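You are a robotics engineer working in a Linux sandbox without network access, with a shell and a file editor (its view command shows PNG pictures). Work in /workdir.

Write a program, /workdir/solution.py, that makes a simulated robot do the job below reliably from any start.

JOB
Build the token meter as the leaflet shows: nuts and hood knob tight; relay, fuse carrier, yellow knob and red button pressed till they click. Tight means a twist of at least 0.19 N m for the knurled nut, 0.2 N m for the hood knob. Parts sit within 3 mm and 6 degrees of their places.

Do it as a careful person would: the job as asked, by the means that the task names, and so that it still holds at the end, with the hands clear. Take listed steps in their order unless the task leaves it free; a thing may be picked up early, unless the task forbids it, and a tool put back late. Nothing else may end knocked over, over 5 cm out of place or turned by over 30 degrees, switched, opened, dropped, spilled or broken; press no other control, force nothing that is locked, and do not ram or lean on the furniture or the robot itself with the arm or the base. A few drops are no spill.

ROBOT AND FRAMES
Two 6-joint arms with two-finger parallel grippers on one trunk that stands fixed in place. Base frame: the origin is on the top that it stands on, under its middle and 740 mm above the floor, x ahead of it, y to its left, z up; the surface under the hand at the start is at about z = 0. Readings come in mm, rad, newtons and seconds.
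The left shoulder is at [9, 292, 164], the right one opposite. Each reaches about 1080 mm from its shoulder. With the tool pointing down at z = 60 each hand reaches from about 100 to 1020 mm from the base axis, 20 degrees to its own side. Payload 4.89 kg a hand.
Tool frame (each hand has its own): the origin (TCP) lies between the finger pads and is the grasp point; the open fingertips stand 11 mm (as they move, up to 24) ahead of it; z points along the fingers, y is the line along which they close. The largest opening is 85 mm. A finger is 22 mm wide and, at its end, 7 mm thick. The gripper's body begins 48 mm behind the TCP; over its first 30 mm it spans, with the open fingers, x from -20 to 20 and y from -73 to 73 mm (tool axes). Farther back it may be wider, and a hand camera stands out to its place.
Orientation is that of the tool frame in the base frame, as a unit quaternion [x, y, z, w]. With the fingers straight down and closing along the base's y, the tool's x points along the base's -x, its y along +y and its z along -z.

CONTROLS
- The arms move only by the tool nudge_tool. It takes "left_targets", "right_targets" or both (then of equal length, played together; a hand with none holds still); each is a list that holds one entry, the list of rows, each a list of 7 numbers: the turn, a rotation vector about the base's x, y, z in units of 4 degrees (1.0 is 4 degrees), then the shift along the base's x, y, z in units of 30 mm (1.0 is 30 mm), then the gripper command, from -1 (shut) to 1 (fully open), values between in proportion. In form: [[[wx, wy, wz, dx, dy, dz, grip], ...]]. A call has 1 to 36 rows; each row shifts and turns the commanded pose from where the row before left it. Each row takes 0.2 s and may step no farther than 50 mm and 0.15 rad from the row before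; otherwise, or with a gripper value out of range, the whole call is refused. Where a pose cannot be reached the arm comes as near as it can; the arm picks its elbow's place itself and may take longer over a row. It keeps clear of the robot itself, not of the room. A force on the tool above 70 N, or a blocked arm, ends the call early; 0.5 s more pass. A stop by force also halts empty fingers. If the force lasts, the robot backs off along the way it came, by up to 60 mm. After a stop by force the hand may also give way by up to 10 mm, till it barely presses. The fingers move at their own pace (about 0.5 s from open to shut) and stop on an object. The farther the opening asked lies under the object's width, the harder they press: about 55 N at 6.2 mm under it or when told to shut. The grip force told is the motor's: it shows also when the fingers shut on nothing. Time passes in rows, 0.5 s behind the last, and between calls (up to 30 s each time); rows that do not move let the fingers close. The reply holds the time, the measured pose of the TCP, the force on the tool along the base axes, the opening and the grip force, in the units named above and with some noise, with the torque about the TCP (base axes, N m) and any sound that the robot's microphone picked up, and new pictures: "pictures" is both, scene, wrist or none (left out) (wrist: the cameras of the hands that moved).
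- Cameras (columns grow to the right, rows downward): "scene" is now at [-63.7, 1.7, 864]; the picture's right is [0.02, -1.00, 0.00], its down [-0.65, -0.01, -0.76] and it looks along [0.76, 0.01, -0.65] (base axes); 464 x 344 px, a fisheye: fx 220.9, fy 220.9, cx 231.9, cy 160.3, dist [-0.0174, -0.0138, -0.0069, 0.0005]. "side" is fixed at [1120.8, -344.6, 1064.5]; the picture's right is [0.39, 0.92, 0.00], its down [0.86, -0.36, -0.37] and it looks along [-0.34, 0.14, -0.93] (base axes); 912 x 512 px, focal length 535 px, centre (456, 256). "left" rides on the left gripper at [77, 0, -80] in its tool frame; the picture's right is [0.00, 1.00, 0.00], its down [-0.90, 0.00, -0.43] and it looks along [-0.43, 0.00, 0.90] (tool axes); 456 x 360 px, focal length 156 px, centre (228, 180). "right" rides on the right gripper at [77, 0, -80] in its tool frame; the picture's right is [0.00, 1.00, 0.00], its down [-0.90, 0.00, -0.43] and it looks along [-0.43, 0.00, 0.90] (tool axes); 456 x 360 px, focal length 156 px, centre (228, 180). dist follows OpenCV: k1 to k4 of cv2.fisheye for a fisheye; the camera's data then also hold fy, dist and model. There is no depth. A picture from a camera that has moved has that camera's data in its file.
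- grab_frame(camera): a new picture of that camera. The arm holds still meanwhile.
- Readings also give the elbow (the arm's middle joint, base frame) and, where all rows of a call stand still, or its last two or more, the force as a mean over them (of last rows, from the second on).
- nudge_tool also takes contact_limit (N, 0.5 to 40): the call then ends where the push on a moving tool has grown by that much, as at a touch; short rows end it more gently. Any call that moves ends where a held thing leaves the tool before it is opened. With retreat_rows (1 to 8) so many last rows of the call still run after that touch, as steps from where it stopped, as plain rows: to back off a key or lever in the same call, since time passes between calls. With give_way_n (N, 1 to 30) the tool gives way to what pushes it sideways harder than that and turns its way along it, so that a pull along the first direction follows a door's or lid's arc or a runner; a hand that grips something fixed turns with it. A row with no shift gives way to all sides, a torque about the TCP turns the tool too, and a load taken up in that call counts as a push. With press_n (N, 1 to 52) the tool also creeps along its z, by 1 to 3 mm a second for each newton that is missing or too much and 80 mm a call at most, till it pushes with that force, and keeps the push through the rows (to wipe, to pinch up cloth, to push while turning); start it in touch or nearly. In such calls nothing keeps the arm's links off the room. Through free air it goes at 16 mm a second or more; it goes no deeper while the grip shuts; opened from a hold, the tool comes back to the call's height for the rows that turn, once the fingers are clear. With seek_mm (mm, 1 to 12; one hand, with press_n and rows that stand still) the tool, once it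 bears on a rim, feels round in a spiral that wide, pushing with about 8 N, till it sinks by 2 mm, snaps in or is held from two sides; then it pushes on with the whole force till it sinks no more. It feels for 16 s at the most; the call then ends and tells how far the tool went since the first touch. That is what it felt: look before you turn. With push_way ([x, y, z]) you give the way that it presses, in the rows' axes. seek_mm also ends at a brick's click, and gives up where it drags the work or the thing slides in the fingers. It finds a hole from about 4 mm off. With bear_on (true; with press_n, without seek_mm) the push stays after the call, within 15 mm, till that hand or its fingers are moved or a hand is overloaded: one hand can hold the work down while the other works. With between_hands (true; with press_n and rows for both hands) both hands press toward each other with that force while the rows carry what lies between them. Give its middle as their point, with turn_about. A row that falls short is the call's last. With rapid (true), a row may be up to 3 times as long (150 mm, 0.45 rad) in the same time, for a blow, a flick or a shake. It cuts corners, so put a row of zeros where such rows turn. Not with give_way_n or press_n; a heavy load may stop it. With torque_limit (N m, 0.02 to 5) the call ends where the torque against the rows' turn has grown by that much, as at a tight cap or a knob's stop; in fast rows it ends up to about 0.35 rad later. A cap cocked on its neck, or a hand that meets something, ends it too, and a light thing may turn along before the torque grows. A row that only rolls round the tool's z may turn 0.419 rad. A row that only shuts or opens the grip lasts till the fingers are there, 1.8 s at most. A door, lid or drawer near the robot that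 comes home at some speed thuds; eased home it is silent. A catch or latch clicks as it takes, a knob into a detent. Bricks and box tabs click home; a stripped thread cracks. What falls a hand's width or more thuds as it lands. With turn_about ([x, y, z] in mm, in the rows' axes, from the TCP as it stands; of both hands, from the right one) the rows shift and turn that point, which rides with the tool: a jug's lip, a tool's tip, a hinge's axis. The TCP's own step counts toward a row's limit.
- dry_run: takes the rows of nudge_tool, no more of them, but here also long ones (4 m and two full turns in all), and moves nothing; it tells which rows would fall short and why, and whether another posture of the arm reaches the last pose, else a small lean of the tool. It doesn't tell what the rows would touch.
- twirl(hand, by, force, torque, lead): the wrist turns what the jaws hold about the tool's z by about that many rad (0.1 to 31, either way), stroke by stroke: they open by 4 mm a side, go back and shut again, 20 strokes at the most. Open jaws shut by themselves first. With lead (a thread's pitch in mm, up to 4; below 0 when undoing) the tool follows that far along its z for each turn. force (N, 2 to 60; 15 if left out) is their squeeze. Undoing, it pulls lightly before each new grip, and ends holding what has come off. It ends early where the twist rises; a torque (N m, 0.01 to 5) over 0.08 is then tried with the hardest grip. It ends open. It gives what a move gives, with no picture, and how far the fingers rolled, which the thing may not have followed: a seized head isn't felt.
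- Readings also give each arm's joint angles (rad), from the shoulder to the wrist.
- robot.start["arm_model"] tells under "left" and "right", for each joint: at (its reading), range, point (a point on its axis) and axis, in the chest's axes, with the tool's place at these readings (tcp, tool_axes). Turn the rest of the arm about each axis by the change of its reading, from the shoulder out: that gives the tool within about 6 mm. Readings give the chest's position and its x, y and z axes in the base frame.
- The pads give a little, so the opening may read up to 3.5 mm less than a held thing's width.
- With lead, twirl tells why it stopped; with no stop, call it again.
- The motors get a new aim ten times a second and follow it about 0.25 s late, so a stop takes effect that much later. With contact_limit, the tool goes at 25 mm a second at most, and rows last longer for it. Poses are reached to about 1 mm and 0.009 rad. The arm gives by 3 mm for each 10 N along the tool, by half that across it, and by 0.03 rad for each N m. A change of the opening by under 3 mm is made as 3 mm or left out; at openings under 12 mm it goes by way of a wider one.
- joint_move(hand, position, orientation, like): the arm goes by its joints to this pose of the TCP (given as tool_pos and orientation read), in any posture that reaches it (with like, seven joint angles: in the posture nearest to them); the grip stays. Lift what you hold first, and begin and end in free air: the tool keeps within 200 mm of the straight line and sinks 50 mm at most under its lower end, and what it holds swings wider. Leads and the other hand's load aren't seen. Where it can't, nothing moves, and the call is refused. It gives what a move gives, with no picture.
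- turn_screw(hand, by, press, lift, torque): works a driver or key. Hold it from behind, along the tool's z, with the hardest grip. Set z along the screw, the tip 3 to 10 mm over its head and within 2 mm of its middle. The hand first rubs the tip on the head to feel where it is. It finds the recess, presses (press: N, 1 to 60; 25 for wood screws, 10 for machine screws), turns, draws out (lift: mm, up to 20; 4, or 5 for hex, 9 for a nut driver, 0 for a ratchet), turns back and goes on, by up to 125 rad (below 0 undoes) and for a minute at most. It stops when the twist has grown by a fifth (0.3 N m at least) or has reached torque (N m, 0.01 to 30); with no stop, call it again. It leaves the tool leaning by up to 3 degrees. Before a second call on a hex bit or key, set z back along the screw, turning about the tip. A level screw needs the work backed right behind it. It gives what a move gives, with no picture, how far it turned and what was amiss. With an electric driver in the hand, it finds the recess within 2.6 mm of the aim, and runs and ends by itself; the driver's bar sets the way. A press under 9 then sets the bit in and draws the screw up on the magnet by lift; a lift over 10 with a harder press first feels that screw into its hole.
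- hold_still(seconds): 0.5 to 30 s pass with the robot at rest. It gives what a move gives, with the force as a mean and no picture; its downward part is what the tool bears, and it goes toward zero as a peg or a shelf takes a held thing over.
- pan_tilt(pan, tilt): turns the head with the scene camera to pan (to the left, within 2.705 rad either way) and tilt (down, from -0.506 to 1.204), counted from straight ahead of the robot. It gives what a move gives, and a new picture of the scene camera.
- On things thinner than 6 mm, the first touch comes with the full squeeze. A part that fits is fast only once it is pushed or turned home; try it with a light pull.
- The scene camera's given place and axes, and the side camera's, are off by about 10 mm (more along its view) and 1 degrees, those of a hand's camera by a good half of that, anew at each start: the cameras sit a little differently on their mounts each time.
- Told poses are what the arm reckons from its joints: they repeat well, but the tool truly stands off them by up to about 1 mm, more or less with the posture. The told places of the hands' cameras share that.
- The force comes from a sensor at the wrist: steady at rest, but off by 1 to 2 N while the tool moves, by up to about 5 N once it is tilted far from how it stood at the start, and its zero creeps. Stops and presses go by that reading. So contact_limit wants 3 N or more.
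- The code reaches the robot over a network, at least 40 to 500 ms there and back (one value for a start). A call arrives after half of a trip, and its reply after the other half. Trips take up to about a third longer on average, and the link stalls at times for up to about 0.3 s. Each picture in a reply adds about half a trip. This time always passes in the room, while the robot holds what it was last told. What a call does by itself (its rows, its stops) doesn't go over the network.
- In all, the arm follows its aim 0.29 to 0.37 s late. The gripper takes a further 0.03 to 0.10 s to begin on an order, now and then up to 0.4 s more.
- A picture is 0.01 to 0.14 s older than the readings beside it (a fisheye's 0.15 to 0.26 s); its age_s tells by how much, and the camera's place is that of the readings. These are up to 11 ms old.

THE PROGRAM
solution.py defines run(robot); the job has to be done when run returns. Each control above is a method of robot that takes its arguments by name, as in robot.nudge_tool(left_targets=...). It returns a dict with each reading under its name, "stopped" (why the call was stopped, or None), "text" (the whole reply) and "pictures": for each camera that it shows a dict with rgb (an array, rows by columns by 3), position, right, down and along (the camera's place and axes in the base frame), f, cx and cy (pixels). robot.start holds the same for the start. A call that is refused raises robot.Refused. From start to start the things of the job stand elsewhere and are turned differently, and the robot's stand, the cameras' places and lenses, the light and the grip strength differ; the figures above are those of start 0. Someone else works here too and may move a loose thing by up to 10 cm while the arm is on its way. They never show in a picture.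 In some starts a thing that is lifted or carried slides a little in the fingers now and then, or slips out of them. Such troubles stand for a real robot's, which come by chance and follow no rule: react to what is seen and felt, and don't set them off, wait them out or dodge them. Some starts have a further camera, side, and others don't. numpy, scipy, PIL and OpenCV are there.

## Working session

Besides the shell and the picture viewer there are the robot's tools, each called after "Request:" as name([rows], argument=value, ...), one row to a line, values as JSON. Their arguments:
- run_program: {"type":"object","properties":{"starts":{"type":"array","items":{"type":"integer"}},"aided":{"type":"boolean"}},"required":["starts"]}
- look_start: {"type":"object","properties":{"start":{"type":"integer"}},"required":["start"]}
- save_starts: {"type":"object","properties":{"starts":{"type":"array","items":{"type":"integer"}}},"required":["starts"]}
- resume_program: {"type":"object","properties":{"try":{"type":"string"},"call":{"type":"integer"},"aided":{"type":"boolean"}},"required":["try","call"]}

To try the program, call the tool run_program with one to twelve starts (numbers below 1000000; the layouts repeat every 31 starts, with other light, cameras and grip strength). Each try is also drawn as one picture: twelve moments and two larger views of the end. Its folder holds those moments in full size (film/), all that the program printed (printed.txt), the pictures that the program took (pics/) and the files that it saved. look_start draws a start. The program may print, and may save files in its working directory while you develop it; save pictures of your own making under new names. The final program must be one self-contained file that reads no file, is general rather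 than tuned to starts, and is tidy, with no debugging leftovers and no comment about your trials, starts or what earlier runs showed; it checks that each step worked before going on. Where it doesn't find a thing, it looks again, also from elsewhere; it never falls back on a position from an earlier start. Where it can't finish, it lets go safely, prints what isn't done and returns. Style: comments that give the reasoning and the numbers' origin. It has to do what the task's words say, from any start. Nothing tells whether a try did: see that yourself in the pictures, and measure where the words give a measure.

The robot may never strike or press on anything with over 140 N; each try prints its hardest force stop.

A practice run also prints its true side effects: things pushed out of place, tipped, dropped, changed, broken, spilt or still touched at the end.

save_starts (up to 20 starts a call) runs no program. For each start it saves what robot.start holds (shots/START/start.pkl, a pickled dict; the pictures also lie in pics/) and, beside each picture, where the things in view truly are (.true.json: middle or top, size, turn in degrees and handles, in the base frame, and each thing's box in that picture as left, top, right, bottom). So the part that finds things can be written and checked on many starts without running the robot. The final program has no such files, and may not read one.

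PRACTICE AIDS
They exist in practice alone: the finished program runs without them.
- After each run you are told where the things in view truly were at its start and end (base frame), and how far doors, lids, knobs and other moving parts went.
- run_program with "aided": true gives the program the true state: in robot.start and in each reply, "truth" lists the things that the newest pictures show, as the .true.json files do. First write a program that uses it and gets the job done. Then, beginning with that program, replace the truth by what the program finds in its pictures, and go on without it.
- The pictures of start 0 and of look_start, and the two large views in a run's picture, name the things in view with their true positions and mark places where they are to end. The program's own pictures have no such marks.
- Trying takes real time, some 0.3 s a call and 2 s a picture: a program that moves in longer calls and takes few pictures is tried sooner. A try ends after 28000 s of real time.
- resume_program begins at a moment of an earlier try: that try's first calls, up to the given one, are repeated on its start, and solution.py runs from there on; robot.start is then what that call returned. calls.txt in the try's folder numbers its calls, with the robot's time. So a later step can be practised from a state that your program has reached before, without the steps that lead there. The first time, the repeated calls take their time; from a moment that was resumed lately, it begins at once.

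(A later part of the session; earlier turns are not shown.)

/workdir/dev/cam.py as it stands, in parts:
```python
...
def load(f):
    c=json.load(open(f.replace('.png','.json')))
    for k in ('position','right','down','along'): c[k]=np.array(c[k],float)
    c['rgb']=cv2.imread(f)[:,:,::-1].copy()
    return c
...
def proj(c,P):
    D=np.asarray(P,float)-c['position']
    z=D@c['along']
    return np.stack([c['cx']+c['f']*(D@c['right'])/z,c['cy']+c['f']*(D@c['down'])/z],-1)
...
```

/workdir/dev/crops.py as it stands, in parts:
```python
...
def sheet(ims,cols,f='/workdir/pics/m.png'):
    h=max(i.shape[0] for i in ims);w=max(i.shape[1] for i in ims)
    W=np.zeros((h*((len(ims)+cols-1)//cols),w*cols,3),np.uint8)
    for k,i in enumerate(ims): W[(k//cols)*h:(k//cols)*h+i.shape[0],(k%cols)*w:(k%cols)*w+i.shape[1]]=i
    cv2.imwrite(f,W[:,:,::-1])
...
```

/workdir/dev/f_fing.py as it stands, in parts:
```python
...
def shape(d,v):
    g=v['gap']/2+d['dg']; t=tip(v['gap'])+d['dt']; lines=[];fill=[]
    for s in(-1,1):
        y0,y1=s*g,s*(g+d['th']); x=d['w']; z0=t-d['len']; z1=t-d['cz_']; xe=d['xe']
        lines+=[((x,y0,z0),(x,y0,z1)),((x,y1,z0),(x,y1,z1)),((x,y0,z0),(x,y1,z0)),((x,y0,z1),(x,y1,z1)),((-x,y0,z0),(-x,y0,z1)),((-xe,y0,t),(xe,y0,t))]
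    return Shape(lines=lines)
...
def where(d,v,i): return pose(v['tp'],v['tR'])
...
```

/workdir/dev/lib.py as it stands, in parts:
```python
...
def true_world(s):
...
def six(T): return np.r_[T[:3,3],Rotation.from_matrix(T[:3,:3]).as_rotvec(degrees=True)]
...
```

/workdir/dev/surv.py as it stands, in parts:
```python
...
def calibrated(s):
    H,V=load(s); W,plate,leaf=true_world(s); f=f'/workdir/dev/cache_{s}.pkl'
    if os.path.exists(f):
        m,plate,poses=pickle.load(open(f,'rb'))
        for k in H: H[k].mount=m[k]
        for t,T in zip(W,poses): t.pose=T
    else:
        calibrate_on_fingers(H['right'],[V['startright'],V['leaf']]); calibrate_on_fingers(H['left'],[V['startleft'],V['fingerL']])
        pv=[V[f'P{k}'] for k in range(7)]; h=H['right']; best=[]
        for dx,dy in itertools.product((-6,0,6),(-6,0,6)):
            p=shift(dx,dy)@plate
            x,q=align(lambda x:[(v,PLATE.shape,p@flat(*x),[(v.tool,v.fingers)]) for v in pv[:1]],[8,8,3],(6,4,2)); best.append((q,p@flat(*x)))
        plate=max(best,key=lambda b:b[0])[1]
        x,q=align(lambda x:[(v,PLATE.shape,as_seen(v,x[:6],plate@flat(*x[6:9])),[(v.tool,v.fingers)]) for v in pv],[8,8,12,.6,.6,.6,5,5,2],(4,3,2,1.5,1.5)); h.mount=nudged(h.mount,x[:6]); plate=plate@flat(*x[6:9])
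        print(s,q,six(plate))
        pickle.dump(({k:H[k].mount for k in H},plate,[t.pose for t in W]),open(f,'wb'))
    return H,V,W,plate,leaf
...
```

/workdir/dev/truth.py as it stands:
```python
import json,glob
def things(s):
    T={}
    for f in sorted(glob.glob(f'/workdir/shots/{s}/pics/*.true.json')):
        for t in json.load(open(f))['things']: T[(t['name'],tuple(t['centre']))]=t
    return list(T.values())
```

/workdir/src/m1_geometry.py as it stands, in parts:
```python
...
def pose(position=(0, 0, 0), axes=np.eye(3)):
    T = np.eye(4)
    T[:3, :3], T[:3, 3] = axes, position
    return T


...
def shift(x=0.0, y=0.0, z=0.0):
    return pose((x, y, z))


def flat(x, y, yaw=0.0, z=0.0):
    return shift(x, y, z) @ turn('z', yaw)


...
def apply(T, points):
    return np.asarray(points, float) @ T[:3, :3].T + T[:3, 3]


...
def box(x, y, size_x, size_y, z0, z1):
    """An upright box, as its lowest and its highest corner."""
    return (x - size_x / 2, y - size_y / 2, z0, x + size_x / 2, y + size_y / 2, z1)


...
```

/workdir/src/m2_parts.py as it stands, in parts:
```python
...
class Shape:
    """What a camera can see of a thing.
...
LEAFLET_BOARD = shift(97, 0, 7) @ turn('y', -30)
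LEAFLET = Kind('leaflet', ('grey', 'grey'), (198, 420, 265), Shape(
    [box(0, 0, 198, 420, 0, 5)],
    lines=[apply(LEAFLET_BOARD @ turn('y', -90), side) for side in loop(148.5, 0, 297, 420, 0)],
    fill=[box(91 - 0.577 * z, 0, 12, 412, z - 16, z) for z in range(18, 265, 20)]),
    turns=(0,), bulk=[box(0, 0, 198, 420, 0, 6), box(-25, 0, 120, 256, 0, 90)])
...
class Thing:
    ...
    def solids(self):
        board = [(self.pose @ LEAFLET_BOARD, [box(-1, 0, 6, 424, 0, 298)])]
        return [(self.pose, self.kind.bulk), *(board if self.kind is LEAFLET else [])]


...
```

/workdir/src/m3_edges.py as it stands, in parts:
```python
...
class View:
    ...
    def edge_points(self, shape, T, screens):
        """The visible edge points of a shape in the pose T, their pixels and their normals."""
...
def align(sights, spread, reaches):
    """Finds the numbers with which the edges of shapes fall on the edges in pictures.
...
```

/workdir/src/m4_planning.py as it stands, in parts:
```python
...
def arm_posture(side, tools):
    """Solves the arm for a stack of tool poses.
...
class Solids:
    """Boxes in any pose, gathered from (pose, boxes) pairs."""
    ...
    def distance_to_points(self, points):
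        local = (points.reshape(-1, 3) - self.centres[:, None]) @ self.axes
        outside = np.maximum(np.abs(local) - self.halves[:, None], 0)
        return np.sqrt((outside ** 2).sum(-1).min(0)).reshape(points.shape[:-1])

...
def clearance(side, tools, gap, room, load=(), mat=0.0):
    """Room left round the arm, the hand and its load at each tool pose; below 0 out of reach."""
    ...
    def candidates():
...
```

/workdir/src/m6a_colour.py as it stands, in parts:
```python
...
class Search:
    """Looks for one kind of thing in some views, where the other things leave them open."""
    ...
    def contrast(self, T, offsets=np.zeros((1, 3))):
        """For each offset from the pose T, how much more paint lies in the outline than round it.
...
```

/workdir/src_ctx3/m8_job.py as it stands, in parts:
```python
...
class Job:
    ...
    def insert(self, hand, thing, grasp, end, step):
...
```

```bash
cd /workdir && for s in 0 1 2 4 5 6 7 8 9 10 11 12; do echo "S$s: $(grep -E 'sunk|lowered \[|set down|in hand' runs/016_start$s/log.txt | sed -E 's/\[[0-9]+\] +//' | awk '/in hand/{n=$3; ih=$0} /sunk/{s=$0; gsub(/[][]/,"",s); split(s,a," "); v=a[2]; q=a[3]} /lowered|set down/{ if (v>1.2||v<-1.2) printf "%s sunk %s q%s -> %s; ", n, v, q, $0}' | tr -s ' ')"; done; grep -E 'meter' runs/016_start11/log.txt | cut -c1-110 | awk 'NR%3==1'
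```

```text
S0: relay sunk 4.97 q0.69 -> set down -2.44; track sunk 5.52 q0.81 -> set down -1.58; cash sunk 1.62 q0.08 -> lowered [ 0.33 0.57 -3.88]; hood sunk -1.36 q0.31 -> set down -0.59; red sunk -1.33 q0.45 -> set down -1.5; 
S1: transformer sunk -1.83 q0.61 -> lowered [ 0.15 0.14 -0.5 ]; magnet sunk -1.71 q0.51 -> lowered [0.26 0.5 6.15]; track sunk 2.67 q0.46 -> set down -2.17; knurled sunk 1.53 q0.72 -> set down -1.69; 
S2: timer sunk -2.02 q0.57 -> lowered [-0.66 0.44 6.32]; magnet sunk -1.78 q0.36 -> set down -0.06; track sunk 3.55 q0.67 -> set down -0.97; hood sunk 3.03 q0.31 -> set down -2.53; red sunk 3.26 q0.67 -> set down -3.13; 
S4: transformer sunk -1.46 q0.55 -> lowered [-0.21 0.38 0.08]; timer sunk -1.85 q0.7 -> set down -0.35; fuse sunk -1.81 q0.64 -> set down -0.81; token sunk -1.43 q0.67 -> set down -0.82; cash sunk -3.15 q0.58 -> lowered [ 0.7 -0.39 2.78]; red sunk 2.34 q0.66 -> set down -2.61; 
S5: transformer sunk -1.42 q0.39 -> lowered [-0.55 -0.25 -0.17]; fuse sunk -1.5 q0.4 -> set down -1.62; cash sunk -1.3 q0.48 -> lowered [ 0.43 0.14 -2.33]; red sunk -3.67 q0.54 -> set down -0.85; 
S6: fuse sunk 1.8 q0.92 -> set down -2.25; token sunk -1.47 q0.81 -> lowered [ 0.34 0.31 -0.77]; magnet sunk -2.09 q0.4 -> set down -0.55; magnet sunk -2.28 q0.6 -> lowered [ 0.29 0.32 -0.67]; knurled sunk -1.21 q0.74 -> lowered [ 0.36 -0.64 5.5 ]; yellow sunk -1.58 q0.68 -> lowered [-0.09 -0.68 -3.7 ]; 
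S7: 
S8: relay sunk 1.7 q0.56 -> set down -1.62; magnet sunk -4.72 q0.46 -> lowered [ 0.38 -0.27 6.59]; gauge sunk -1.77 q0.43 -> set down -0.34; knurled sunk 1.23 q0.39 -> lowered [0.44 0.5 4.91]; 
S9: timer sunk -1.27 q0.63 -> lowered [0.25 0.21 0.06]; relay sunk 5.64 q0.65 -> set down -3.8; magnet sunk 2.63 q0.46 -> set down -2.57; magnet sunk -3.56 q0.61 -> lowered [-0.19 -0.59 -1.9 ]; knurled sunk 2.49 q0.6 -> set down -2.55; hood sunk -12.42 q0.08 -> set down -0.58; 
S10: timer sunk -1.28 q0.6 -> lowered [ 0.43 -0.26 -0.03]; magnet sunk -3.01 q0.62 -> lowered [ 0.11 -0.53 5.94]; red sunk 1.5 q0.68 -> set down -1.94; 
S11: magnet sunk -3.21 q0.42 -> set down -0.28; magnet sunk 1.71 q0.46 -> lowered [-0.3 0.35 -5.04]; knurled sunk 1.42 q0.75 -> lowered [-0.08 0.28 5.24]; cash sunk -1.57 q0.45 -> lowered [-0.27 -0.04 -1.88]; red sunk 1.67 q0.63 -> lowered [ 0.16 0.65 -1.99]; 
S12: timer sunk -2. q0.61 -> lowered [0.56 0.28 0.02]; magnet sunk -1.22 q0.63 -> lowered [0.1 0.02 6.33]; red sunk 1.41 q0.52 -> set down -0.22; red sunk -1.8 q0.48 -> lowered [-0.03 0.05 -0.57]; 
[35] meter [-0.45  0.03 -0.01  0.4 ] 0.68 [ 784.49 -150.84    0.4     0.      0.     89.93]
[54] meter [-0.11  0.59 -0.29  0.3 ] 0.66 [ 784.69 -150.93    0.69    0.      0.     89.84]
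[149] meter [-0.29  0.18  0.07  0.24] 0.72 [ 784.58 -150.72    0.2     0.      0.     89.99]
[173] meter [-0.07  0.3  -0.07  0.03] 0.73 [ 784.53 -150.53    0.35    0.      0.     89.94]
[213] meter [-0.38 -0.    0.08  0.17] 0.73 [ 784.66 -150.7     0.69    0.      0.     89.92]
[243] meter [-0.65  0.82  0.32 -0.02] 0.73 [ 782.86 -151.15    0.59    0.      0.     90.51]
[299] meter [-0.3  -0.28 -0.07  0.25] 0.9 [ 783.37 -151.45    0.29    0.      0.     90.5 ]
[337] meter [ 0.27  0.12  0.02 -0.06] 0.85 [ 782.79 -151.64    0.22    0.      0.     90.4 ]
```

```bash
cd /workdir && for s in 0 1 2 4 5 6 7 8 9 10 11 12; do grep -E 'left the tool' -B2 runs/016_start$s/log.txt | grep -E 'nudge' | sed -E 's/ +/ /g; s/F \[[^]]*\]//; s/\{[^}]*\}//' | cut -c1-120 | tail -n 6 | sed "s/^/S$s /"; grep DROPPED runs/016_start$s/log.txt | sed -E "s/'(name|box|handles|foot_top_z|size|centre)': //g" | cut -c1-220 | awk 'NR%3==0'; done 2>/dev/null | head -70; for s in 0 1 2 4 5 6 7 8 9 10 11 12; do echo -n "S$s: "; grep -oE 'STEP (2|3|13|14) |heard: [a-z]+' runs/016_start$s/log.txt | tr '\n' ' ' | sed 's/heard: //g; s/STEP //g'; echo; done
```

```text
S0 [261] nudge r 2 t 1027.7 [716.3, -526.0, 36.1]  gap 44.0 54.0 
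S0 [262] nudge r 8 t 1030.1 [716.4, -525.9, 75.8]  gap 36.4 0.1 the held thing left the tool 
S5 [34] nudge r 8 t 112.3 [692.5, -493.1, 75.3]  gap 42.0 41.6 
S5 [35] nudge r 19  t 113.7 [692.5, -493.1, 148.8]  gap 33.2 0.0 the held thing left the tool 
[40] DROPPED [ 692.5 -493.1  148.8] [{'timer board', [692.0, -493.0, 13.0], [80.0, 44.0, 26.0], 'yaw': 67.0, 'tilt': 0, [0.0, 26.0]}]
S9 [90] nudge r 26  t 249.4 [806.7, -640.3, 15.2]  gap 85.7 3.5 
S9 [91] nudge r 14  t 250.6 [805.9, -641.0, 84.6]  gap 54.4 0.1 the held thing left the tool 
S11 [64] nudge r 8 t 190.4 [1006.0, -414.6, 67.6]  gap 31.9 46.1 
S11 [65] nudge r 29  t 195.9 [730.6, -375.6, 143.5]  gap 23.9 0.0 the held thing left the tool ['heard: thud']
S11 [122] nudge r 8 t 358.4 [848.4, -368.3, 64.0]  gap 42.0 46.0 
S11 [123] nudge r 36 t 360.0 [846.7, -364.2, 136.1]  gap 34.4 0.0 the held thing left the tool 
[70] DROPPED [ 730.6 -375.6  143.5] [{'relay', [691.0, -457.0, 13.0], [20.0, 26.0, 32.0], 'yaw': 179.0, 'tilt': 90, [0.0, 26.0]}]
[128] DROPPED [ 846.7 -364.2  136.1] [{'token track', [848.0, -374.0, 12.0], [100.0, 42.0, 24.0], 'yaw': -116.0, 'tilt': 0, [0.0, 24.0]}]
S0: 2  snap 3  snap 13  snap 14  snap pop snap 
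S1: 2  snap 3  snap 
S2: 2  snap 3  snap 13  snap 14  snap 
S4: 2  snap 3  snap 13  snap 14  snap 
S5: 2  snap 3  snap 13  snap 14  snap pop snap 
S6: 2  snap 3  snap 13  snap 14  snap 
S7: 2  3  
S8: 2  snap 3  snap 13  snap 14  snap 
S9: 2  snap 3  snap 13  
S10: 2  snap 3  snap 13  snap 14  snap 
S11: 2  thud 3  snap 13  snap 14  snap 
S12: 2  snap 3  snap 13  snap 14  snap pop snap 
```

```bash
cd /workdir && python3 - <<'E'
import re,glob
for f in sorted(glob.glob('/workdir/runs/016_start*/log.txt')):
    out=[];k=None;prev=''
    for l in open(f):
        m=re.search(r'STEP (\d+)',l)
        if m: k=int(m.group(1))
        if 'pressed' in l and k in (2,3,13,14):
            F=re.search(r'F \[(.*?)\] gap (\S+) (\S+)',prev); out.append(f"{k}: z{l.split()[-1].strip(']') or l.split()[-2]} F{F.group(1).split()[-1]} g{F.group(3)}")
        prev=l
    print(f[-17:-8],' | '.join(out))
E
grep -E 'STEP|lowered|pressed|sought|heard|eased' runs/017_start0/log.txt runs/017_start2/log.txt | cut -d: -f2- | cut -c1-150 | head -30; grep -n -B3 -A12 'snap' runs/013_start3/log.txt | cut -c1-170 | head -40
```

```text
16_start0 2: z-0.74 F49.8 g54.9 | 3: z-6.54 F45.1 g36.4 | 13: z-10.29 F49.8 g54.9 | 14: z-10.95 F48.5 g54.0
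16_start1 2: z-3.38 F47.1 g45.9 | 3: z-5.97 F44.9 g41.7
6_start10 2: z-1.63 F47.3 g43.4 | 3: z-4.68 F44.9 g39.5 | 13: z-8.02 F50.0 g48.5 | 14: z-8.71 F49.3 g53.8
6_start11 3: z-3.56 F47.1 g36.5 | 13: z-11.29 F49.5 g32.1 | 14: z-7.79 F49.8 g46.0
6_start12 2: z-0.3 F50.7 g60.9 | 3: z-1.64 F47.8 g46.3 | 13: z-10.17 F49.8 g39.9 | 14: z-9.09 F49.8 g59.7
16_start2 2: z-0.23 F50.6 g61.9 | 3: z-7.89 F43.8 g40.2 | 13: z-9.4 F49.8 g42.4 | 14: z-10.13 F49.8 g60.4
16_start4 2: z-0.28 F49.4 g48.2 | 3: z-3.66 F45.7 g35.2 | 13: z-8.51 F49.9 g33.2 | 14: z-9.66 F49.3 g48.4
16_start5 2: z-3.19 F45.4 g37.7 | 3: z-6.6 F44.6 g33.7 | 13: z-7.95 F49.9 g33.1 | 14: z-7.35 F50.8 g37.1
16_start6 2: z-0.89 F50.8 g56.9 | 3: z-7.21 F46.2 g36.8 | 13: z-8.45 F51.0 g38.0 | 14: z-7.6 F49.7 g55.9
16_start7 2: z8.28 F48.9 g53.7
16_start8 2: z-0.93 F51.0 g51.4 | 3: z-6.91 F44.5 g34.4 | 13: z-7.74 F49.6 g34.8 | 14: z-8.11 F50.2 g51.2
16_start9 2: z-0.15 F50.5 g50.8 | 3: z-6.8 F45.9 g32.3
[9] STEP 2 relay
[52] lowered [-0.27 -0.   -0.72]
[53] pressed [-0.27 -0.1  -1.02]
[54] eased [ 0.13 -0.   -1.02]
[57] STEP 3 fuse carrier
    try: job.do(STEPS[k])
[9] STEP 2 relay
[51] lowered [-0.    0.49  8.37]
[52] pressed [0.3  1.19 7.77]
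[53] eased [0.6  1.09 7.77]
[56] STEP 3 fuse carrier
[93] lowered [0.4  0.25 8.67]
[94] pressed [1.2  0.65 5.87]
[95] eased [1.3  0.55 5.67]
82-[59]     nudge r 1  t 361.8 [827.5, -195.1, 56.4] F [-6.9, -4.1, 26.8] gap 20.0 51.2  
83-[60]     nudge r 1  t 363.0 [827.5, -195.1, 56.4] F [-6.6, -4.0, 26.6] gap 20.0 51.1  
84-[61]     nudge r 1  t 364.2 [827.4, -195.0, 54.5] F [-6.2, -3.8, 25.9] gap 20.0 51.1  
85:[62]     nudge r 1  t 365.4 [827.2, -195.0, 51.3] F [-5.5, -3.6, 22.9] gap 20.0 51.3  ['heard: snap']
86-[63]     nudge r 1  t 366.6 [827.2, -195.0, 51.3] F [-6.1, -4.1, 25.2] gap 20.0 51.0  
87-[64]     nudge r 1  t 367.8 [827.2, -195.0, 51.3] F [-4.7, -6.7, 26.9] gap 20.0 50.8  
88-[64] push
89- [[57.8   0.1  -0.4   5.2   0.23 -0.11 -0.    0.7  -4.4   0.4   0.  ]
90- [56.8   0.1  -0.3   5.2   0.23 -0.11 -0.    0.2  -4.4   2.3   0.  ]
91- [55.8   0.1  -0.3   5.2   0.23 -0.11 -0.   -0.7  -4.9   4.2   0.  ]
92- [54.8   0.1  -0.3   5.2   0.23 -0.11 -0.   -1.2  -4.8   6.1   0.  ]
93- [53.8   0.1  -0.4   5.3  -0.   -0.11 -0.11 -0.6  -3.1   7.8   0.  ]
94- [52.8   0.   -0.3   5.6   0.23 -0.11 -0.   -1.9  -5.1   8.9   0.  ]
95- [51.8   0.3  -0.4   5.9   0.11 -0.11 -0.   -1.8  -3.6  11.1   0.  ]
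96- [50.8   0.2  -0.3   5.9   0.23 -0.11 -0.   -2.9  -5.1  11.5   0.  ]
97- [49.8   0.2  -0.3   6.    0.23 -0.11 -0.   -3.7  -5.5  13.7   0.  ]
```

```bash
cd /workdir && python3 - <<'E'
import re,glob,collections
D=collections.defaultdict(list)
for f in sorted(glob.glob('/workdir/runs/016_start*/log.txt')):
    for l in open(f):
        m=re.search(r'\] fitted (.*?) \[(.*?)\] (\S+)',l)
        if m:
            v=[float(x) for x in m.group(2).split()]; D[m.group(1)].append('%.1f,%.1f,%.1f q%02.0f'%(v[0],v[1],v[5],100*float(m.group(3))))
for k,v in D.items(): print(k,'|'.join(v[:12]))
E
grep -h -i 'heard' runs/016_start11/text.txt | sort | uniq -c; grep -h 'stopped' runs/016_start*/text.txt | sed -E 's/[0-9.]+/N/g' | sort | uniq -c | cut -c1-220; python3 -c "
import sys; sys.path.insert(0,'dev')
from truth import things
print(sorted(t['yaw'] for s in range(31) for t in things(s) if 'leaf' in t['name']))"
```

```text
transformer -0.1,0.2,-0.7 q81|-0.5,-0.8,1.1 q75|-0.3,-0.1,-0.5 q96|0.5,-0.9,-0.6 q83|-0.0,-0.3,0.1 q95|3.9,-0.5,-0.8 q55|-0.3,-0.4,0.2 q93|-0.6,0.5,-0.6 q77|0.1,0.1,-0.1 q68|-1.6,-2.5,1.4 q45|-0.5,-0.8,-0.5 q82|-0.5,-0.4,0.1 q88
timer board -0.3,-0.5,-0.4 q84|0.8,-0.5,0.2 q63|0.7,-0.8,-0.5 q77|0.1,-1.2,0.1 q65|0.7,-0.9,0.3 q65|0.3,-0.1,-0.1 q79|0.6,-0.1,0.4 q89|0.8,-1.1,0.3 q73|0.3,1.3,0.4 q47|0.9,-0.1,-0.2 q66|0.4,-1.0,0.1 q75
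relay 0.2,-0.1,-1.2 q98|0.0,0.2,0.3 q80|0.0,0.2,0.3 q100|-0.1,-0.1,0.1 q86|0.0,0.1,0.1 q87|0.1,-0.1,0.2 q100|0.1,-0.0,-0.6 q100|0.1,-0.3,0.2 q99|-0.4,-0.9,1.1 q66|-0.1,0.1,1.3 q98|-0.0,0.1,-0.3 q89
fuse carrier -0.0,-0.0,-0.9 q99|-0.1,0.2,-0.1 q92|-0.2,0.2,0.1 q92|0.5,-0.0,4.7 q80|-0.3,0.1,-0.1 q88|-0.3,0.2,-0.5 q90|-0.1,-0.0,-0.2 q100|0.0,-0.0,-0.7 q88|0.0,-0.2,-0.9 q97|-0.3,0.2,0.5 q82|0.0,0.2,1.7 q88
token track 0.1,0.0,-1.0 q85|0.3,-0.5,-0.0 q73|0.3,0.3,-0.2 q91|0.4,0.1,-0.1 q97|0.3,-0.7,0.1 q97|-0.5,0.6,-0.2 q91|-0.9,0.8,-0.1 q88|0.4,-0.1,0.2 q89|-0.8,0.3,0.2 q84|-0.3,0.1,0.3 q96
magnet -0.8,-0.9,-0.0 q94|0.6,-0.7,0.0 q70|-0.4,-0.8,0.0 q100|1.4,0.4,0.0 q68|0.7,-0.8,0.0 q87|-0.8,-0.7,-0.0 q97|-0.6,0.8,-0.0 q86|-0.2,-0.0,-0.0 q100|0.1,-0.1,0.0 q100|1.9,-0.9,-0.0 q51|-2.1,-1.3,-0.0 q75
gauge rail -0.3,-0.7,-1.6 q86|-2.4,0.3,0.8 q66|0.1,-0.8,-1.0 q76|0.8,0.3,-0.1 q51|-0.9,-1.3,-1.2 q65|0.1,-1.1,-1.0 q94|-0.6,-0.0,-0.8 q89|-1.1,0.8,-2.5 q84|1.1,-0.0,-0.4 q93|-0.5,-1.5,-0.2 q73|-0.1,-0.3,0.7 q83
track cover -0.4,-0.4,-0.8 q78|0.5,-0.6,0.5 q85|0.9,-0.3,-0.2 q82|-1.5,-1.5,1.2 q55|0.5,-0.7,0.0 q90|0.5,-0.6,-0.6 q97|1.0,0.3,-0.1 q99|0.4,-0.6,-0.2 q77|-0.1,0.7,0.1 q82|0.9,-0.4,0.1 q77|0.9,-0.8,-0.0 q80
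knurled nut -0.4,0.0,-0.0 q100|-0.2,0.2,0.0 q100|0.2,-0.2,0.0 q68|0.6,-0.3,0.0 q73|-0.2,-0.1,0.0 q100|0.4,-0.4,-0.0 q98|0.2,-0.2,0.0 q70|0.0,-0.1,0.0 q58|0.1,-0.2,0.0 q90|0.4,-0.6,0.0 q90|-0.2,-0.0,0.0 q98|-0.2,0.0,0.0 q94
cash cup 3.0,0.8,0.1 q34|1.4,-0.1,-1.1 q58|0.9,-0.0,-0.1 q60|0.1,0.0,0.1 q52|-0.5,1.0,0.5 q42|0.0,0.4,0.4 q65|1.1,-0.7,0.6 q48|1.0,0.5,1.1 q60|-0.3,-0.1,0.5 q76|0.4,-0.2,0.0 q46|0.3,-0.7,0.9 q64
hood -0.5,-0.2,0.7 q88|0.4,0.3,0.0 q97|0.5,0.1,0.3 q95|0.5,-0.3,-0.2 q90|0.3,0.1,0.5 q90|0.7,-0.1,0.3 q92|0.9,-0.5,-0.2 q98|0.5,-0.8,0.1 q94|0.4,0.6,0.3 q90|-0.4,-0.0,2.3 q09
hood knob -0.8,-1.0,0.0 q82|0.2,-0.6,0.0 q93|0.1,0.2,0.0 q61|1.1,0.2,0.0 q60|0.6,0.0,0.0 q94|0.5,-0.7,0.0 q95|0.6,-0.1,0.0 q90|-0.7,-0.3,0.0 q100|1.3,0.2,0.0 q54|-0.7,0.7,-0.0 q15
red button -1.0,1.2,0.0 q76|0.2,-0.5,0.0 q72|0.4,-0.1,0.0 q66|0.7,-0.1,0.0 q69|0.4,1.4,0.0 q94|0.1,0.9,0.0 q98|0.5,-0.2,0.0 q95|-0.1,-0.7,0.0 q100|1.0,0.4,0.0 q65
yellow knob -1.1,-1.9,0.0 q75|0.1,-0.5,0.0 q99|0.2,-0.1,0.0 q91|-0.0,0.5,0.0 q88|0.6,-0.9,0.0 q84|0.0,-1.7,0.0 q78|0.5,-0.1,0.0 q96|0.1,-0.7,0.0 q100|0.8,0.2,0.0 q90
      3 heard: snap
      1 heard: thud
     25 stopped in row N (left hand): the force on the tool changed by as much as was asked; the commanded pose now lies on the row's line, as far along as the tool got
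     24 stopped in row N (right hand): it sank and bears again, or is held from two sides; the commanded pose is now the measured one
      6 stopped in row N (right hand): the arm was blocked (upper arm on something outside); the commanded pose is now the measured one
    228 stopped in row N (right hand): the force on the tool changed by as much as was asked; the commanded pose now lies on the row's line, as far along as the tool got
      2 stopped in row N (right hand): the force on the tool passed its limit at N N (the readings are from after the stop); the commanded pose is now the measured one
      5 stopped in row N (right hand): the held thing left the tool; the commanded pose is now the measured one
      6 stopped: the force on the tool passed its limit at N N (the readings are from after the stop); the commanded pose is now the measured one
     10 stopped: the grip shut on nothing
      1 stopped: the jaws are shut, and hold nothing
     15 stopped: the twist at the wrist rose to the torque asked for
[81.0, 83.0, 83.0, 84.0, 85.0, 86.0, 86.0, 87.0, 87.0, 88.0, 88.0, 88.0, 88.0, 88.0, 89.0, 89.0, 89.0, 89.0, 90.0, 90.0, 91.0, 91.0, 92.0, 92.0, 93.0, 93.0, 94.0, 94.0, 96.0, 97.0, 100.0]
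```

```bash
cd /workdir
export OMP_NUM_THREADS=1 OPENBLAS_NUM_THREADS=1; cd dev && cat > l1.py <<'E'
from surv import *
ims=[]
for s in (0,4,8):
    H,V,W,plate,leaf=calibrated(s); views=[V['leaf'],V['startright'],V['startleft'],V['R0']]
    S=Search(LEAFLET,views,[])
    for v,im in zip(views,S.images):
        a=v.rgb.astype(np.uint8).copy(); 
        P,uv,n=v.edge_points(LEAFLET.shape,leaf,())
        for p in uv: cv2.circle(a,tuple(p.astype(int).tolist()),1,(255,0,255),-1)
        e=np.uint8(np.clip(128+127*im[...,0],0,255)); e=np.dstack([e,e,np.where(im[...,2]>0,e,0)])
        ims.append(np.vstack([cv2.resize(a,None,fx=.7,fy=.7),cv2.resize(e,None,fx=.7,fy=.7)]))
    print(s,S.contrast(leaf),[(six(T)[[0,1,5]],round(c,2)) for T,c in S.candidates(((300,700),(-600,200)),[np.eye(4)])],six(leaf)[[0,1,5]])
sheet(ims,6)
E
python3 l1.py; grep -B1 blocked ../runs/016_start1/log.txt | head -3 | cut -c1-150; grep -A18 -m1 'blocked' ../runs/016_start1/text.txt | grep -E 'right_(tool|orient|elbow)'; cat t2.py
```

```text
0 [0.68] [(array([ 467.46, -236.33,  178.5 ]), np.float64(0.54)), (array([ 487.79, -231.21,   -3.  ]), np.float64(0.71)), (array([ 800.46,  -60.87, -178.5 ]), np.float64(0.53))] [ 486. -231.   -4.]
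4 [0.72] [(array([850.42, 323.17,  -1.5 ]), np.float64(0.67)), (array([ 491.25, -243.46,    0.  ]), np.float64(0.73)), (array([ 475.46, -234.96, -177.  ]), np.float64(0.49))] [ 490. -244.   -1.]
8 [0.66] [(array([ 475.25, -259.46,   -4.5 ]), np.float64(0.68)), (array([ 468.54, -255.5 ,  175.5 ]), np.float64(0.42)), (array([ 440.79, -281.  ,   18.  ]), np.float64(0.37))] [ 473. -254.   -5.]
[311]     nudge r 28 {'pictures': 'wrist'} t 1131.6 [733.8, 97.6, 176.0] F [-0.3, 0.5, 0.2] gap 85.2 0.0  
[312]     nudge r 3 {'pictures': 'wrist'} t 1133.0 [764.8, 102.3, 136.9] F [-0.4, 0.5, 0.4] gap 85.2 0.2 the arm was blocked (upper arm on something o
[312] TROUBLE the right hand was stopped on its way: stopped in row 3 (right hand): the arm was blocked (upper arm on something outside); the commande
right_tool_pos: [734.9, 98.9, 180.5]
right_orientation: [0.343, 0.939, -0.002, 0.002]
right_elbow: [363.0, -247.1, 406.0]
from lib import *
for s in range(int(sys.argv[1]),int(sys.argv[2])):
    W,plate,leaf=true_world(s); t0=time.time(); n=0; line=[]
    LF=[(leaf@LEAFLET_BOARD,[box(-2,0,6,424,0,298)])]
    for st in STEPS:
        th=[t for t in W if t.kind is st.kind and not t.fitted][0]
        fits=list(fitting_choices(st.kind,plate@st.place,Solids(LF)))
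        room=Solids(LF+[(plate,PLATE.bulk)]+[(t.pose,t.kind.bulk) for t in W if t is not th])
        txt=''; p0=th.pose[:2,3]
        for k in range(5):
            try: g,end,fin=next(Transfers(th,fits,room).options())
            except StopIteration as e: txt+=' FAIL'; break
            r=route(g.side,shift(z=40)@th.pose@g.tool,shift(z=95 if fin else 40)@end@g.tool,g.width,room,g.load(st.kind))
            txt+=f' {g.side[0]}{g.lean}'+('' if r else 'NOROUTE')+('' if fin else f'>{end[0,3]:.0f},{end[1,3]:.0f}'); th.pose=end
            n+=1
            if fin: break
        th.pose=plate@st.place; th.fitted=True
        if txt.count('>')>(2 if th.kind in (RELAY,FUSE) else 1) or 'FAIL' in txt or 'NOROUTE' in txt or th.kind is HOOD: line.append(f'{st.kind.name[-6:]}({p0[0]:.0f},{p0[1]:.0f}){txt}')
    print(s,n,round(time.time()-t0),' | '.join(line),flush=True)
```

View /workdir/pics/m.png

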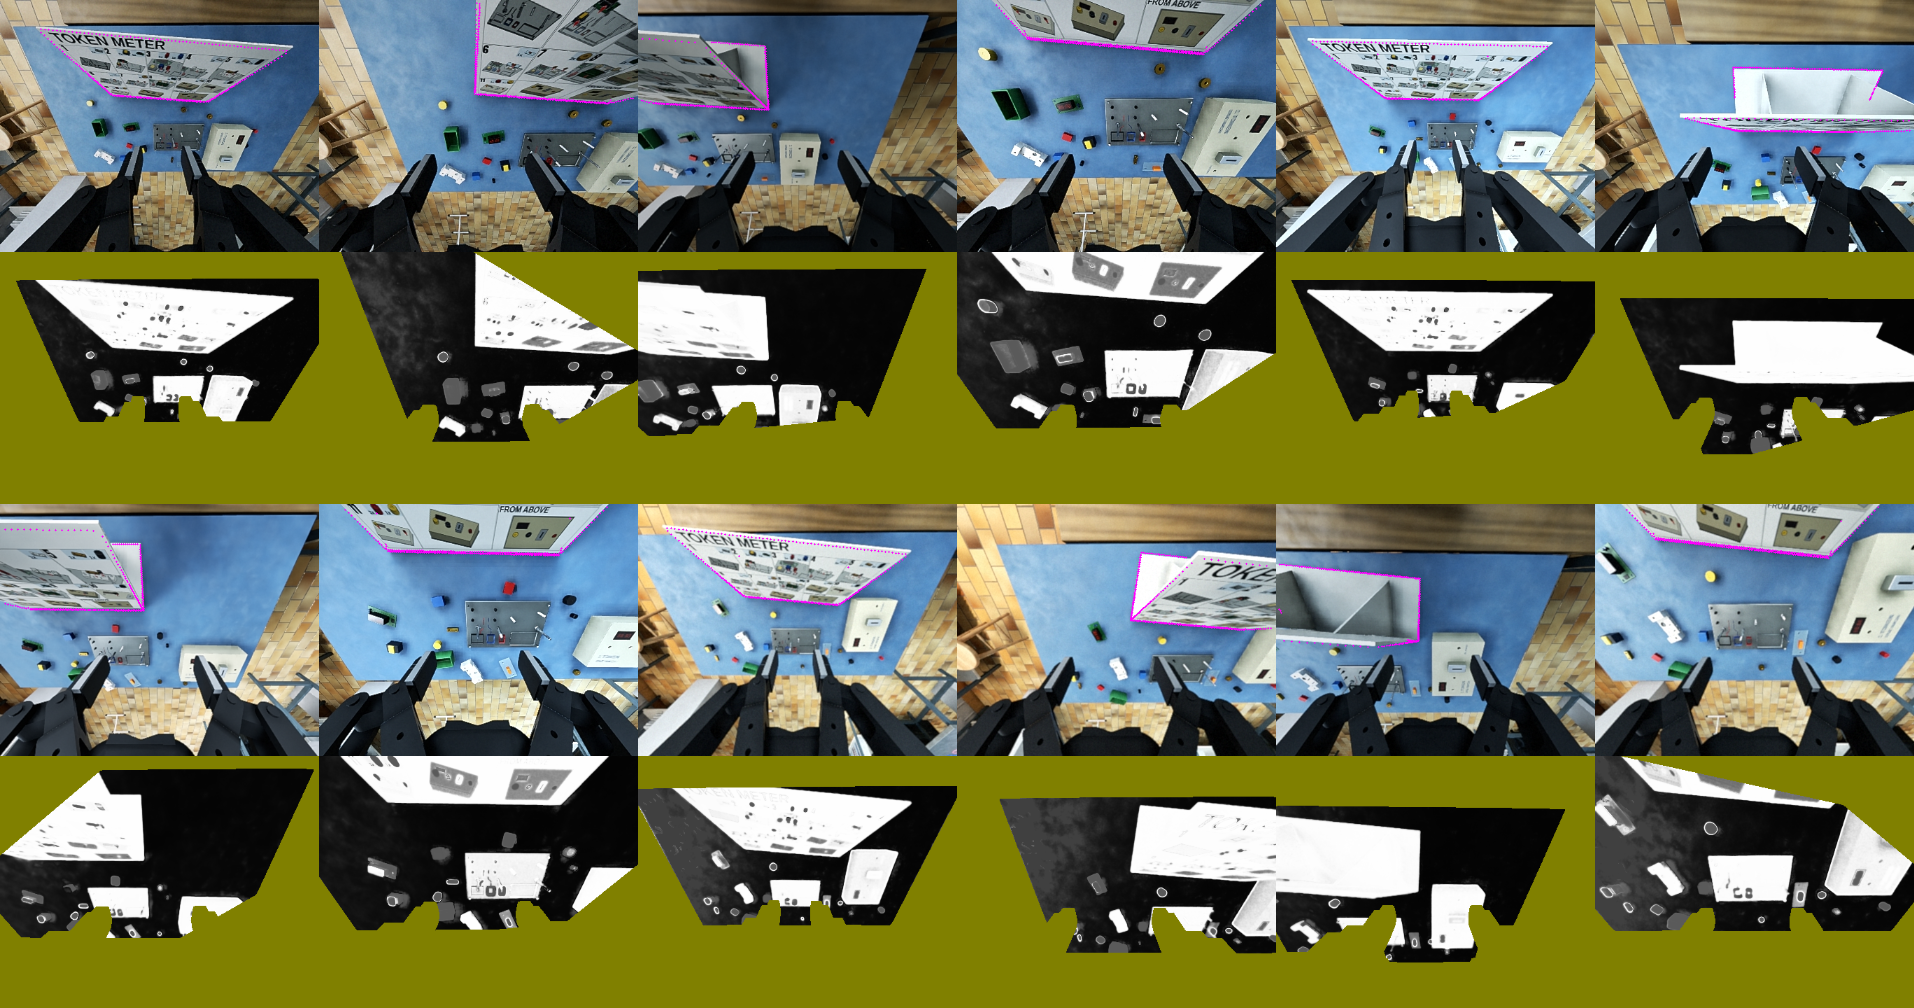

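```bash
cd /workdir/dev && export OMP_NUM_THREADS=1 OPENBLAS_NUM_THREADS=1; cat > l2.py <<'E'
from surv import *
top=apply(LEAFLET_BOARD,(0,0,297)); print(top)
TOP=Shape(lines=[((0,-190,0),(0,190,0))]); FOOT=Shape([box(0,0,198,420,0,5)],fill=[box(91 - 0.577 * z, 0, 12, 412, z - 16, z) for z in range(18, 265, 20)])
for s in range(12):
    H,V,W,plate,leaf=calibrated(s); views=[V[k] for k in ('leaf','startright','startleft','R0','R3','fingerL')]
    x,q=align(lambda x:[(v,FOOT,leaf@flat(*x),[(v.tool,v.fingers)]) for v in views],(3,3,1),(4,3,2,1.5)); L=leaf@flat(*x)
    y,r=align(lambda y:[(v,TOP,L@shift(top[0]+y[0],0,top[2]+y[1]),[(v.tool,v.fingers)]) for v in views],(10,10),(8,6,4,3,2))
    print(s,x,round(q,2),y,round(r,2))
W,plate,leaf=true_world(1)
T=pose((764.8,102.3,136.9),Rotation.from_quat([0.343,0.939,0,0]).as_matrix())
room=Solids(Thing(LEAFLET,leaf).solids()); print(clearance('right',T,85,room),six(leaf))
links,_,_=arm_posture('right',T[None])
for a,b,r in links[:3]: print(a,b,room.distance_to_points(np.linspace(a,b,60)).min()-r)
E
python3 l2.py; grep -A18 'blocked' ../runs/016_start1/text.txt | grep -E 'right_(tool|orient|elbow)' | tail -3;  grep -B18 -m1 'blocked' ../runs/016_start1/text.txt | grep -E 'right_(tool|orient|elbow)'; grep -E 'blocked' ../runs/016_start1/log.txt | grep nudge | cut -c1-100
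```

```text
[-51.5    0.   264.21]
0 [-3.37 -1.17  0.41] 0.62 [-3.4  -5.57] 0.9
1 [-1.59 -1.04  0.78] 0.59 [-1.95  4.39] 0.89
2 [-1.86  0.5  -0.34] 0.66 [ 1.42 13.56] 0.79
3 [-1.81  0.51 -0.01] 0.68 [-1.13 10.45] 1.0
4 [-3.38  1.59  0.45] 0.62 [-0.61  6.81] 0.85
5 [-2.31  0.22 -0.21] 0.67 [-1.14  5.41] 1.0
6 [-3.2   0.56  0.45] 0.62 [ -6.21 -22.97] 0.93
7 [-3.97 -0.91  0.13] 0.68 [-1.94  0.8 ] 0.94
8 [-2.86 -0.85  0.21] 0.64 [-1.1   4.69] 0.77
9 [-2.14 -1.45  0.41] 0.51 [0.73 0.15] 0.87
10 [-1.79  0.47  0.41] 0.67 [ 1.42 36.88] 0.9
11 [0.2  0.4  0.39] 0.51 [-1.24 -0.23] 0.89
[15.52] [ 484. -291.    0.    0.    0.   -9.]
[[  -4.26 -297.88  164.  ]] [[ 327.81 -123.13  363.55]] 82.42590711109273
[[ 387.41 -236.41  363.55]] [[ 322.22 -112.52  363.55]] 35.271867477022894
[[ 388.81 -239.06  363.55]] [[735.45 -56.66 378.9 ]] 55.89503753926948
right_tool_pos: [733.9, 99.3, 179.3]
right_orientation: [0.342, 0.94, -0.001, 0.002]
right_elbow: [362.0, -247.1, 408.0]
right_tool_pos: [764.8, 102.3, 136.9]
right_orientation: [0.422, 0.907, 0.001, 0.002]
right_elbow: [387.9, -238.8, 366.0]
[312]     nudge r 3 {'pictures': 'wrist'} t 1133.0 [764.8, 102.3, 136.9] F [-0.4, 0.5, 0.4] gap 85.2
[314]     nudge r 3 {'pictures': 'wrist'} t 1135.8 [762.4, 101.5, 149.5] F [-0.3, 0.4, 0.7] gap 85.2
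[315]     nudge r 3 {'pictures': 'wrist'} t 1136.5 [762.7, 101.5, 150.4] F [-0.3, 0.6, 0.6] gap 85.2
[317]     nudge r 3 {'pictures': 'wrist'} t 1139.2 [761.8, 101.5, 155.3] F [-0.5, 0.7, 0.5] gap 85.2
[319]     nudge r 3 {'pictures': 'wrist'} t 1142.0 [762.4, 102.0, 148.8] F [-0.4, 0.5, 0.6] gap 85.2
[321]     nudge r 3 {'pictures': 'wrist'} t 1144.7 [762.1, 102.7, 147.2] F [-0.9, 0.3, 0.6] gap 85.2
```

```bash
cd /workdir && ls runs/016_start1 runs/016_start1/film | head -40; grep -il leaflet runs/016_start1/*.txt runs/016_start1/*.json 2>/dev/null; cat runs/016_start1/printed.txt | head; python3 -c "
import sys; sys.path.insert(0,'dev')
from truth import things
print([t for t in things(1) if 'leaf' in t['name'] or 'hood' in t['name']])"; grep -E 'STEP 11' -A3 runs/016_start1/log.txt | cut -c1-150
```

```text
runs/016_start1:
calls.txt
film
film.png
log.txt
pics
printed.txt
solution.py
state.pkl
text.txt
views.pkl

runs/016_start1/film:
00_0s.png
01_50s.png
02_76s.png
03_122s.png
04_187s.png
05_236s.png
06_331s.png
07_422s.png
08_583s.png
09_898s.png
10_1028s.png
11_1145s.png
step 11 Trouble('too many tries')
[{'name': 'meter hood', 'centre': [700.0, 128.0, 41.0], 'size': [244.0, 154.0, 81.0], 'yaw': 42.0, 'tilt': 0, 'foot_top_z': [0.0, 81.0], 'box': [175, 324, 341, 472]}, {'name': 'hood knob', 'centre': [913.0, -8.0, 9.0], 'size': [27.0, 27.0, 18.0], 'yaw': 38.0, 'tilt': 0, 'foot_top_z': [0.0, 18.0], 'box': [300, 259, 316, 274]}, {'name': 'meter leaflet', 'centre': [484.0, -291.0, 133.0], 'size': [420.0, 193.0, 265.0], 'yaw': 81.0, 'tilt': 0, 'foot_top_z': [0.0, 265.0], 'box': [387, 386, 667, 512]}]
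[310] STEP 11 hood
[310] plan hood right 0 30 True [700. 128.   0.   0.   0.  42.] [ 785.02 -251.02    8.49    0.      0.     91.15]
[311]     nudge r 28 {'pictures': 'wrist'} t 1131.6 [733.8, 97.6, 176.0] F [-0.3, 0.5, 0.2] gap 85.2 0.0  
[312]     nudge r 3 {'pictures': 'wrist'} t 1133.0 [764.8, 102.3, 136.9] F [-0.4, 0.5, 0.4] gap 85.2 0.2 the arm was blocked (upper arm on something o
```

```bash
cd /workdir && python3 -c "
import cv2,numpy as np
ims=[cv2.imread('runs/016_start1/film/'+f) for f in ('00_0s.png','10_1028s.png','11_1145s.png')]
print(ims[0].shape); cv2.imwrite('pics/m.png',np.hstack([cv2.resize(i,None,fx=620/i.shape[1],fy=620/i.shape[1]) for i in ims]))"
```

```text
(400, 640, 3)
```

View /workdir/pics/m.png

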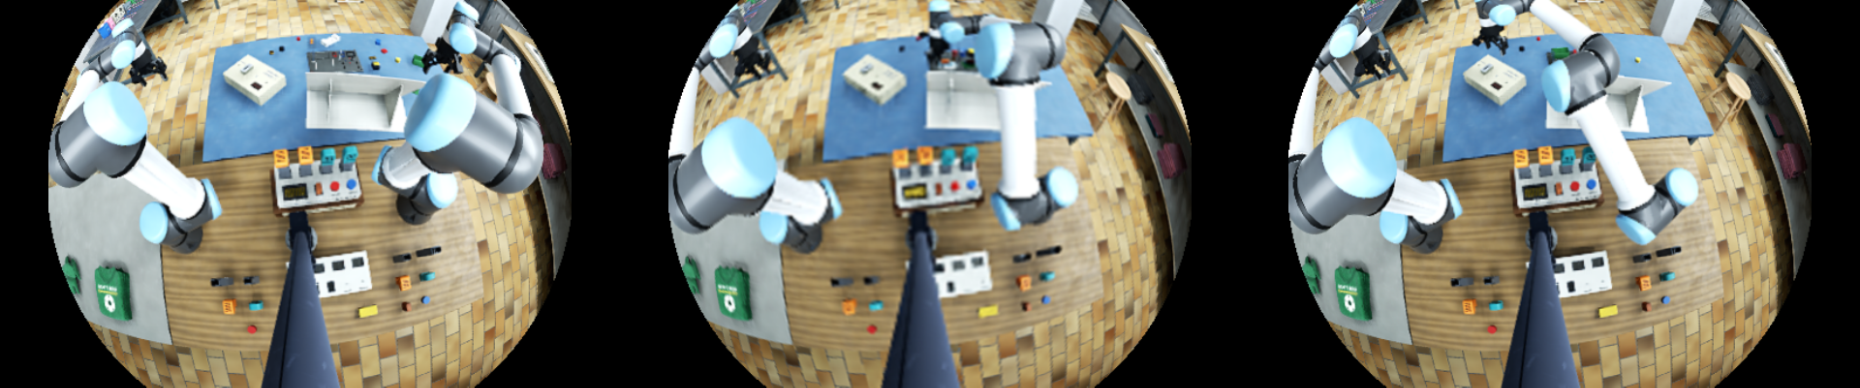

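```bash
cd /workdir && cat dev/cam.py | head -20; ls shots/1 shots/1/pics; python3 -c "
import cv2,numpy as np,glob
ims=[]
for s in (0,1,2,3,5,8,13,21):
    f=glob.glob(f'shots/{s}/pics/*scene.png')[0]; ims.append(cv2.imread(f))
cv2.imwrite('pics/m.png',np.vstack([np.hstack(ims[:4]),np.hstack(ims[4:])]))"
```

```text
import json, numpy as np, cv2
def load(f):
    c=json.load(open(f.replace('.png','.json')))
    for k in ('position','right','down','along'): c[k]=np.array(c[k],float)
    c['rgb']=cv2.imread(f)[:,:,::-1].copy()
    return c
def ray(c,u,v):
    d=c['along']+c['right']*(u-c['cx'])/c['f']+c['down']*(v-c['cy'])/c['f']
    return d/np.linalg.norm(d)
def atz(c,u,v,z):
    d=ray(c,u,v); return c['position']+d*(z-c['position'][2])/d[2]
def proj(c,P):
    D=np.asarray(P,float)-c['position']
    z=D@c['along']
    return np.stack([c['cx']+c['f']*(D@c['right'])/z,c['cy']+c['f']*(D@c['down'])/z],-1)
def rect(c,o,ex,ey,w,h,s,interp=cv2.INTER_CUBIC):
    X,Y=np.meshgrid((np.arange(int(w*s))+.5)/s,(np.arange(int(h*s))+.5)/s)
    P=np.asarray(o,float)+X[...,None]*np.asarray(ex,float)+Y[...,None]*np.asarray(ey,float)
    uv=proj(c,P).astype(np.float32)-0.5
    return cv2.remap(c['rgb'],uv[...,0],uv[...,1],interp)
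shots/1:
pics
start.pkl

shots/1/pics:
000_left.json
000_left.png
000_left.true.json
000_right.json
000_right.png
000_right.true.json
000_scene.json
000_scene.png
000_scene.true.json
000_side.json
000_side.png
000_side.true.json
```

View /workdir/pics/m.png

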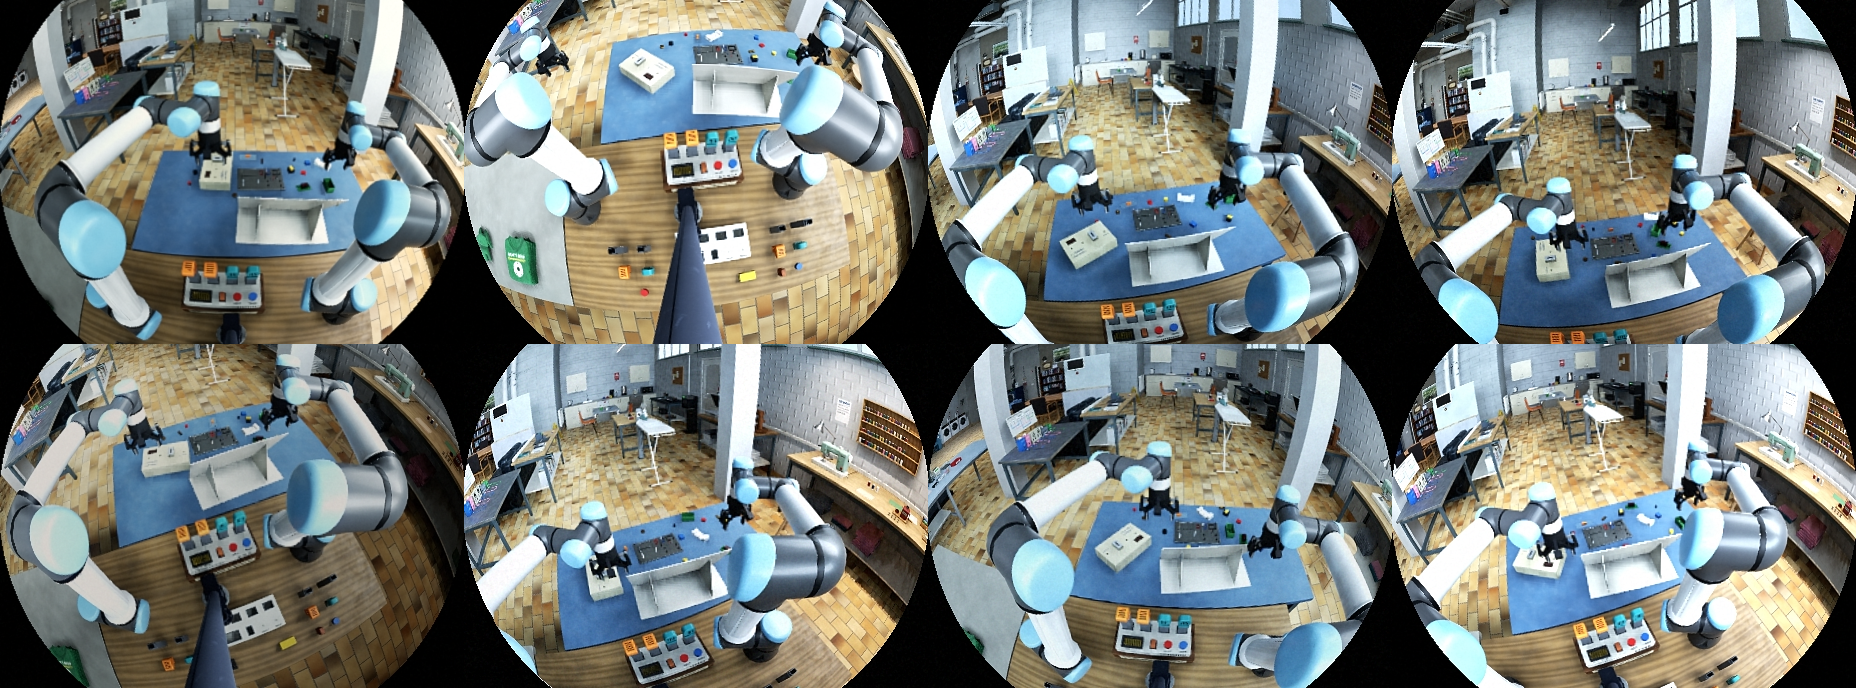

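```bash
cd /workdir && python3 - <<'E'
import sys,glob,os; sys.path.insert(0,'dev')
from cam import *
ims=[]
for s in range(34):
    f=f'shots/{s}/pics/000_side.png'
    if os.path.exists(f):
        c=load(f); u=proj(c,(200,0,200))
        if 40<u[1]<470 and 60<u[0]<850 and len(ims)<3:
            lo=np.clip(u-(110,90),0,None).astype(int); print(s,c['position'],lo); ims.append(cv2.resize(c['rgb'][lo[1]:lo[1]+180,lo[0]:lo[0]+220],None,fx=2.7,fy=2.7,interpolation=cv2.INTER_CUBIC))
c=load('shots/1/pics/000_scene.png'); ims.append(cv2.resize(c['rgb'][110:200,185:295],None,fx=5.4,fy=5.4,interpolation=cv2.INTER_CUBIC))
from crops import sheet; sheet(ims,4)
E
```

```text
17 [ 779.6 -219.1 1151.9] [ 57 191]
19 [ 955.1 -147.8 1184.1] [586  18]
20 [1135.8   10.1 1074.5] [610   0]
```

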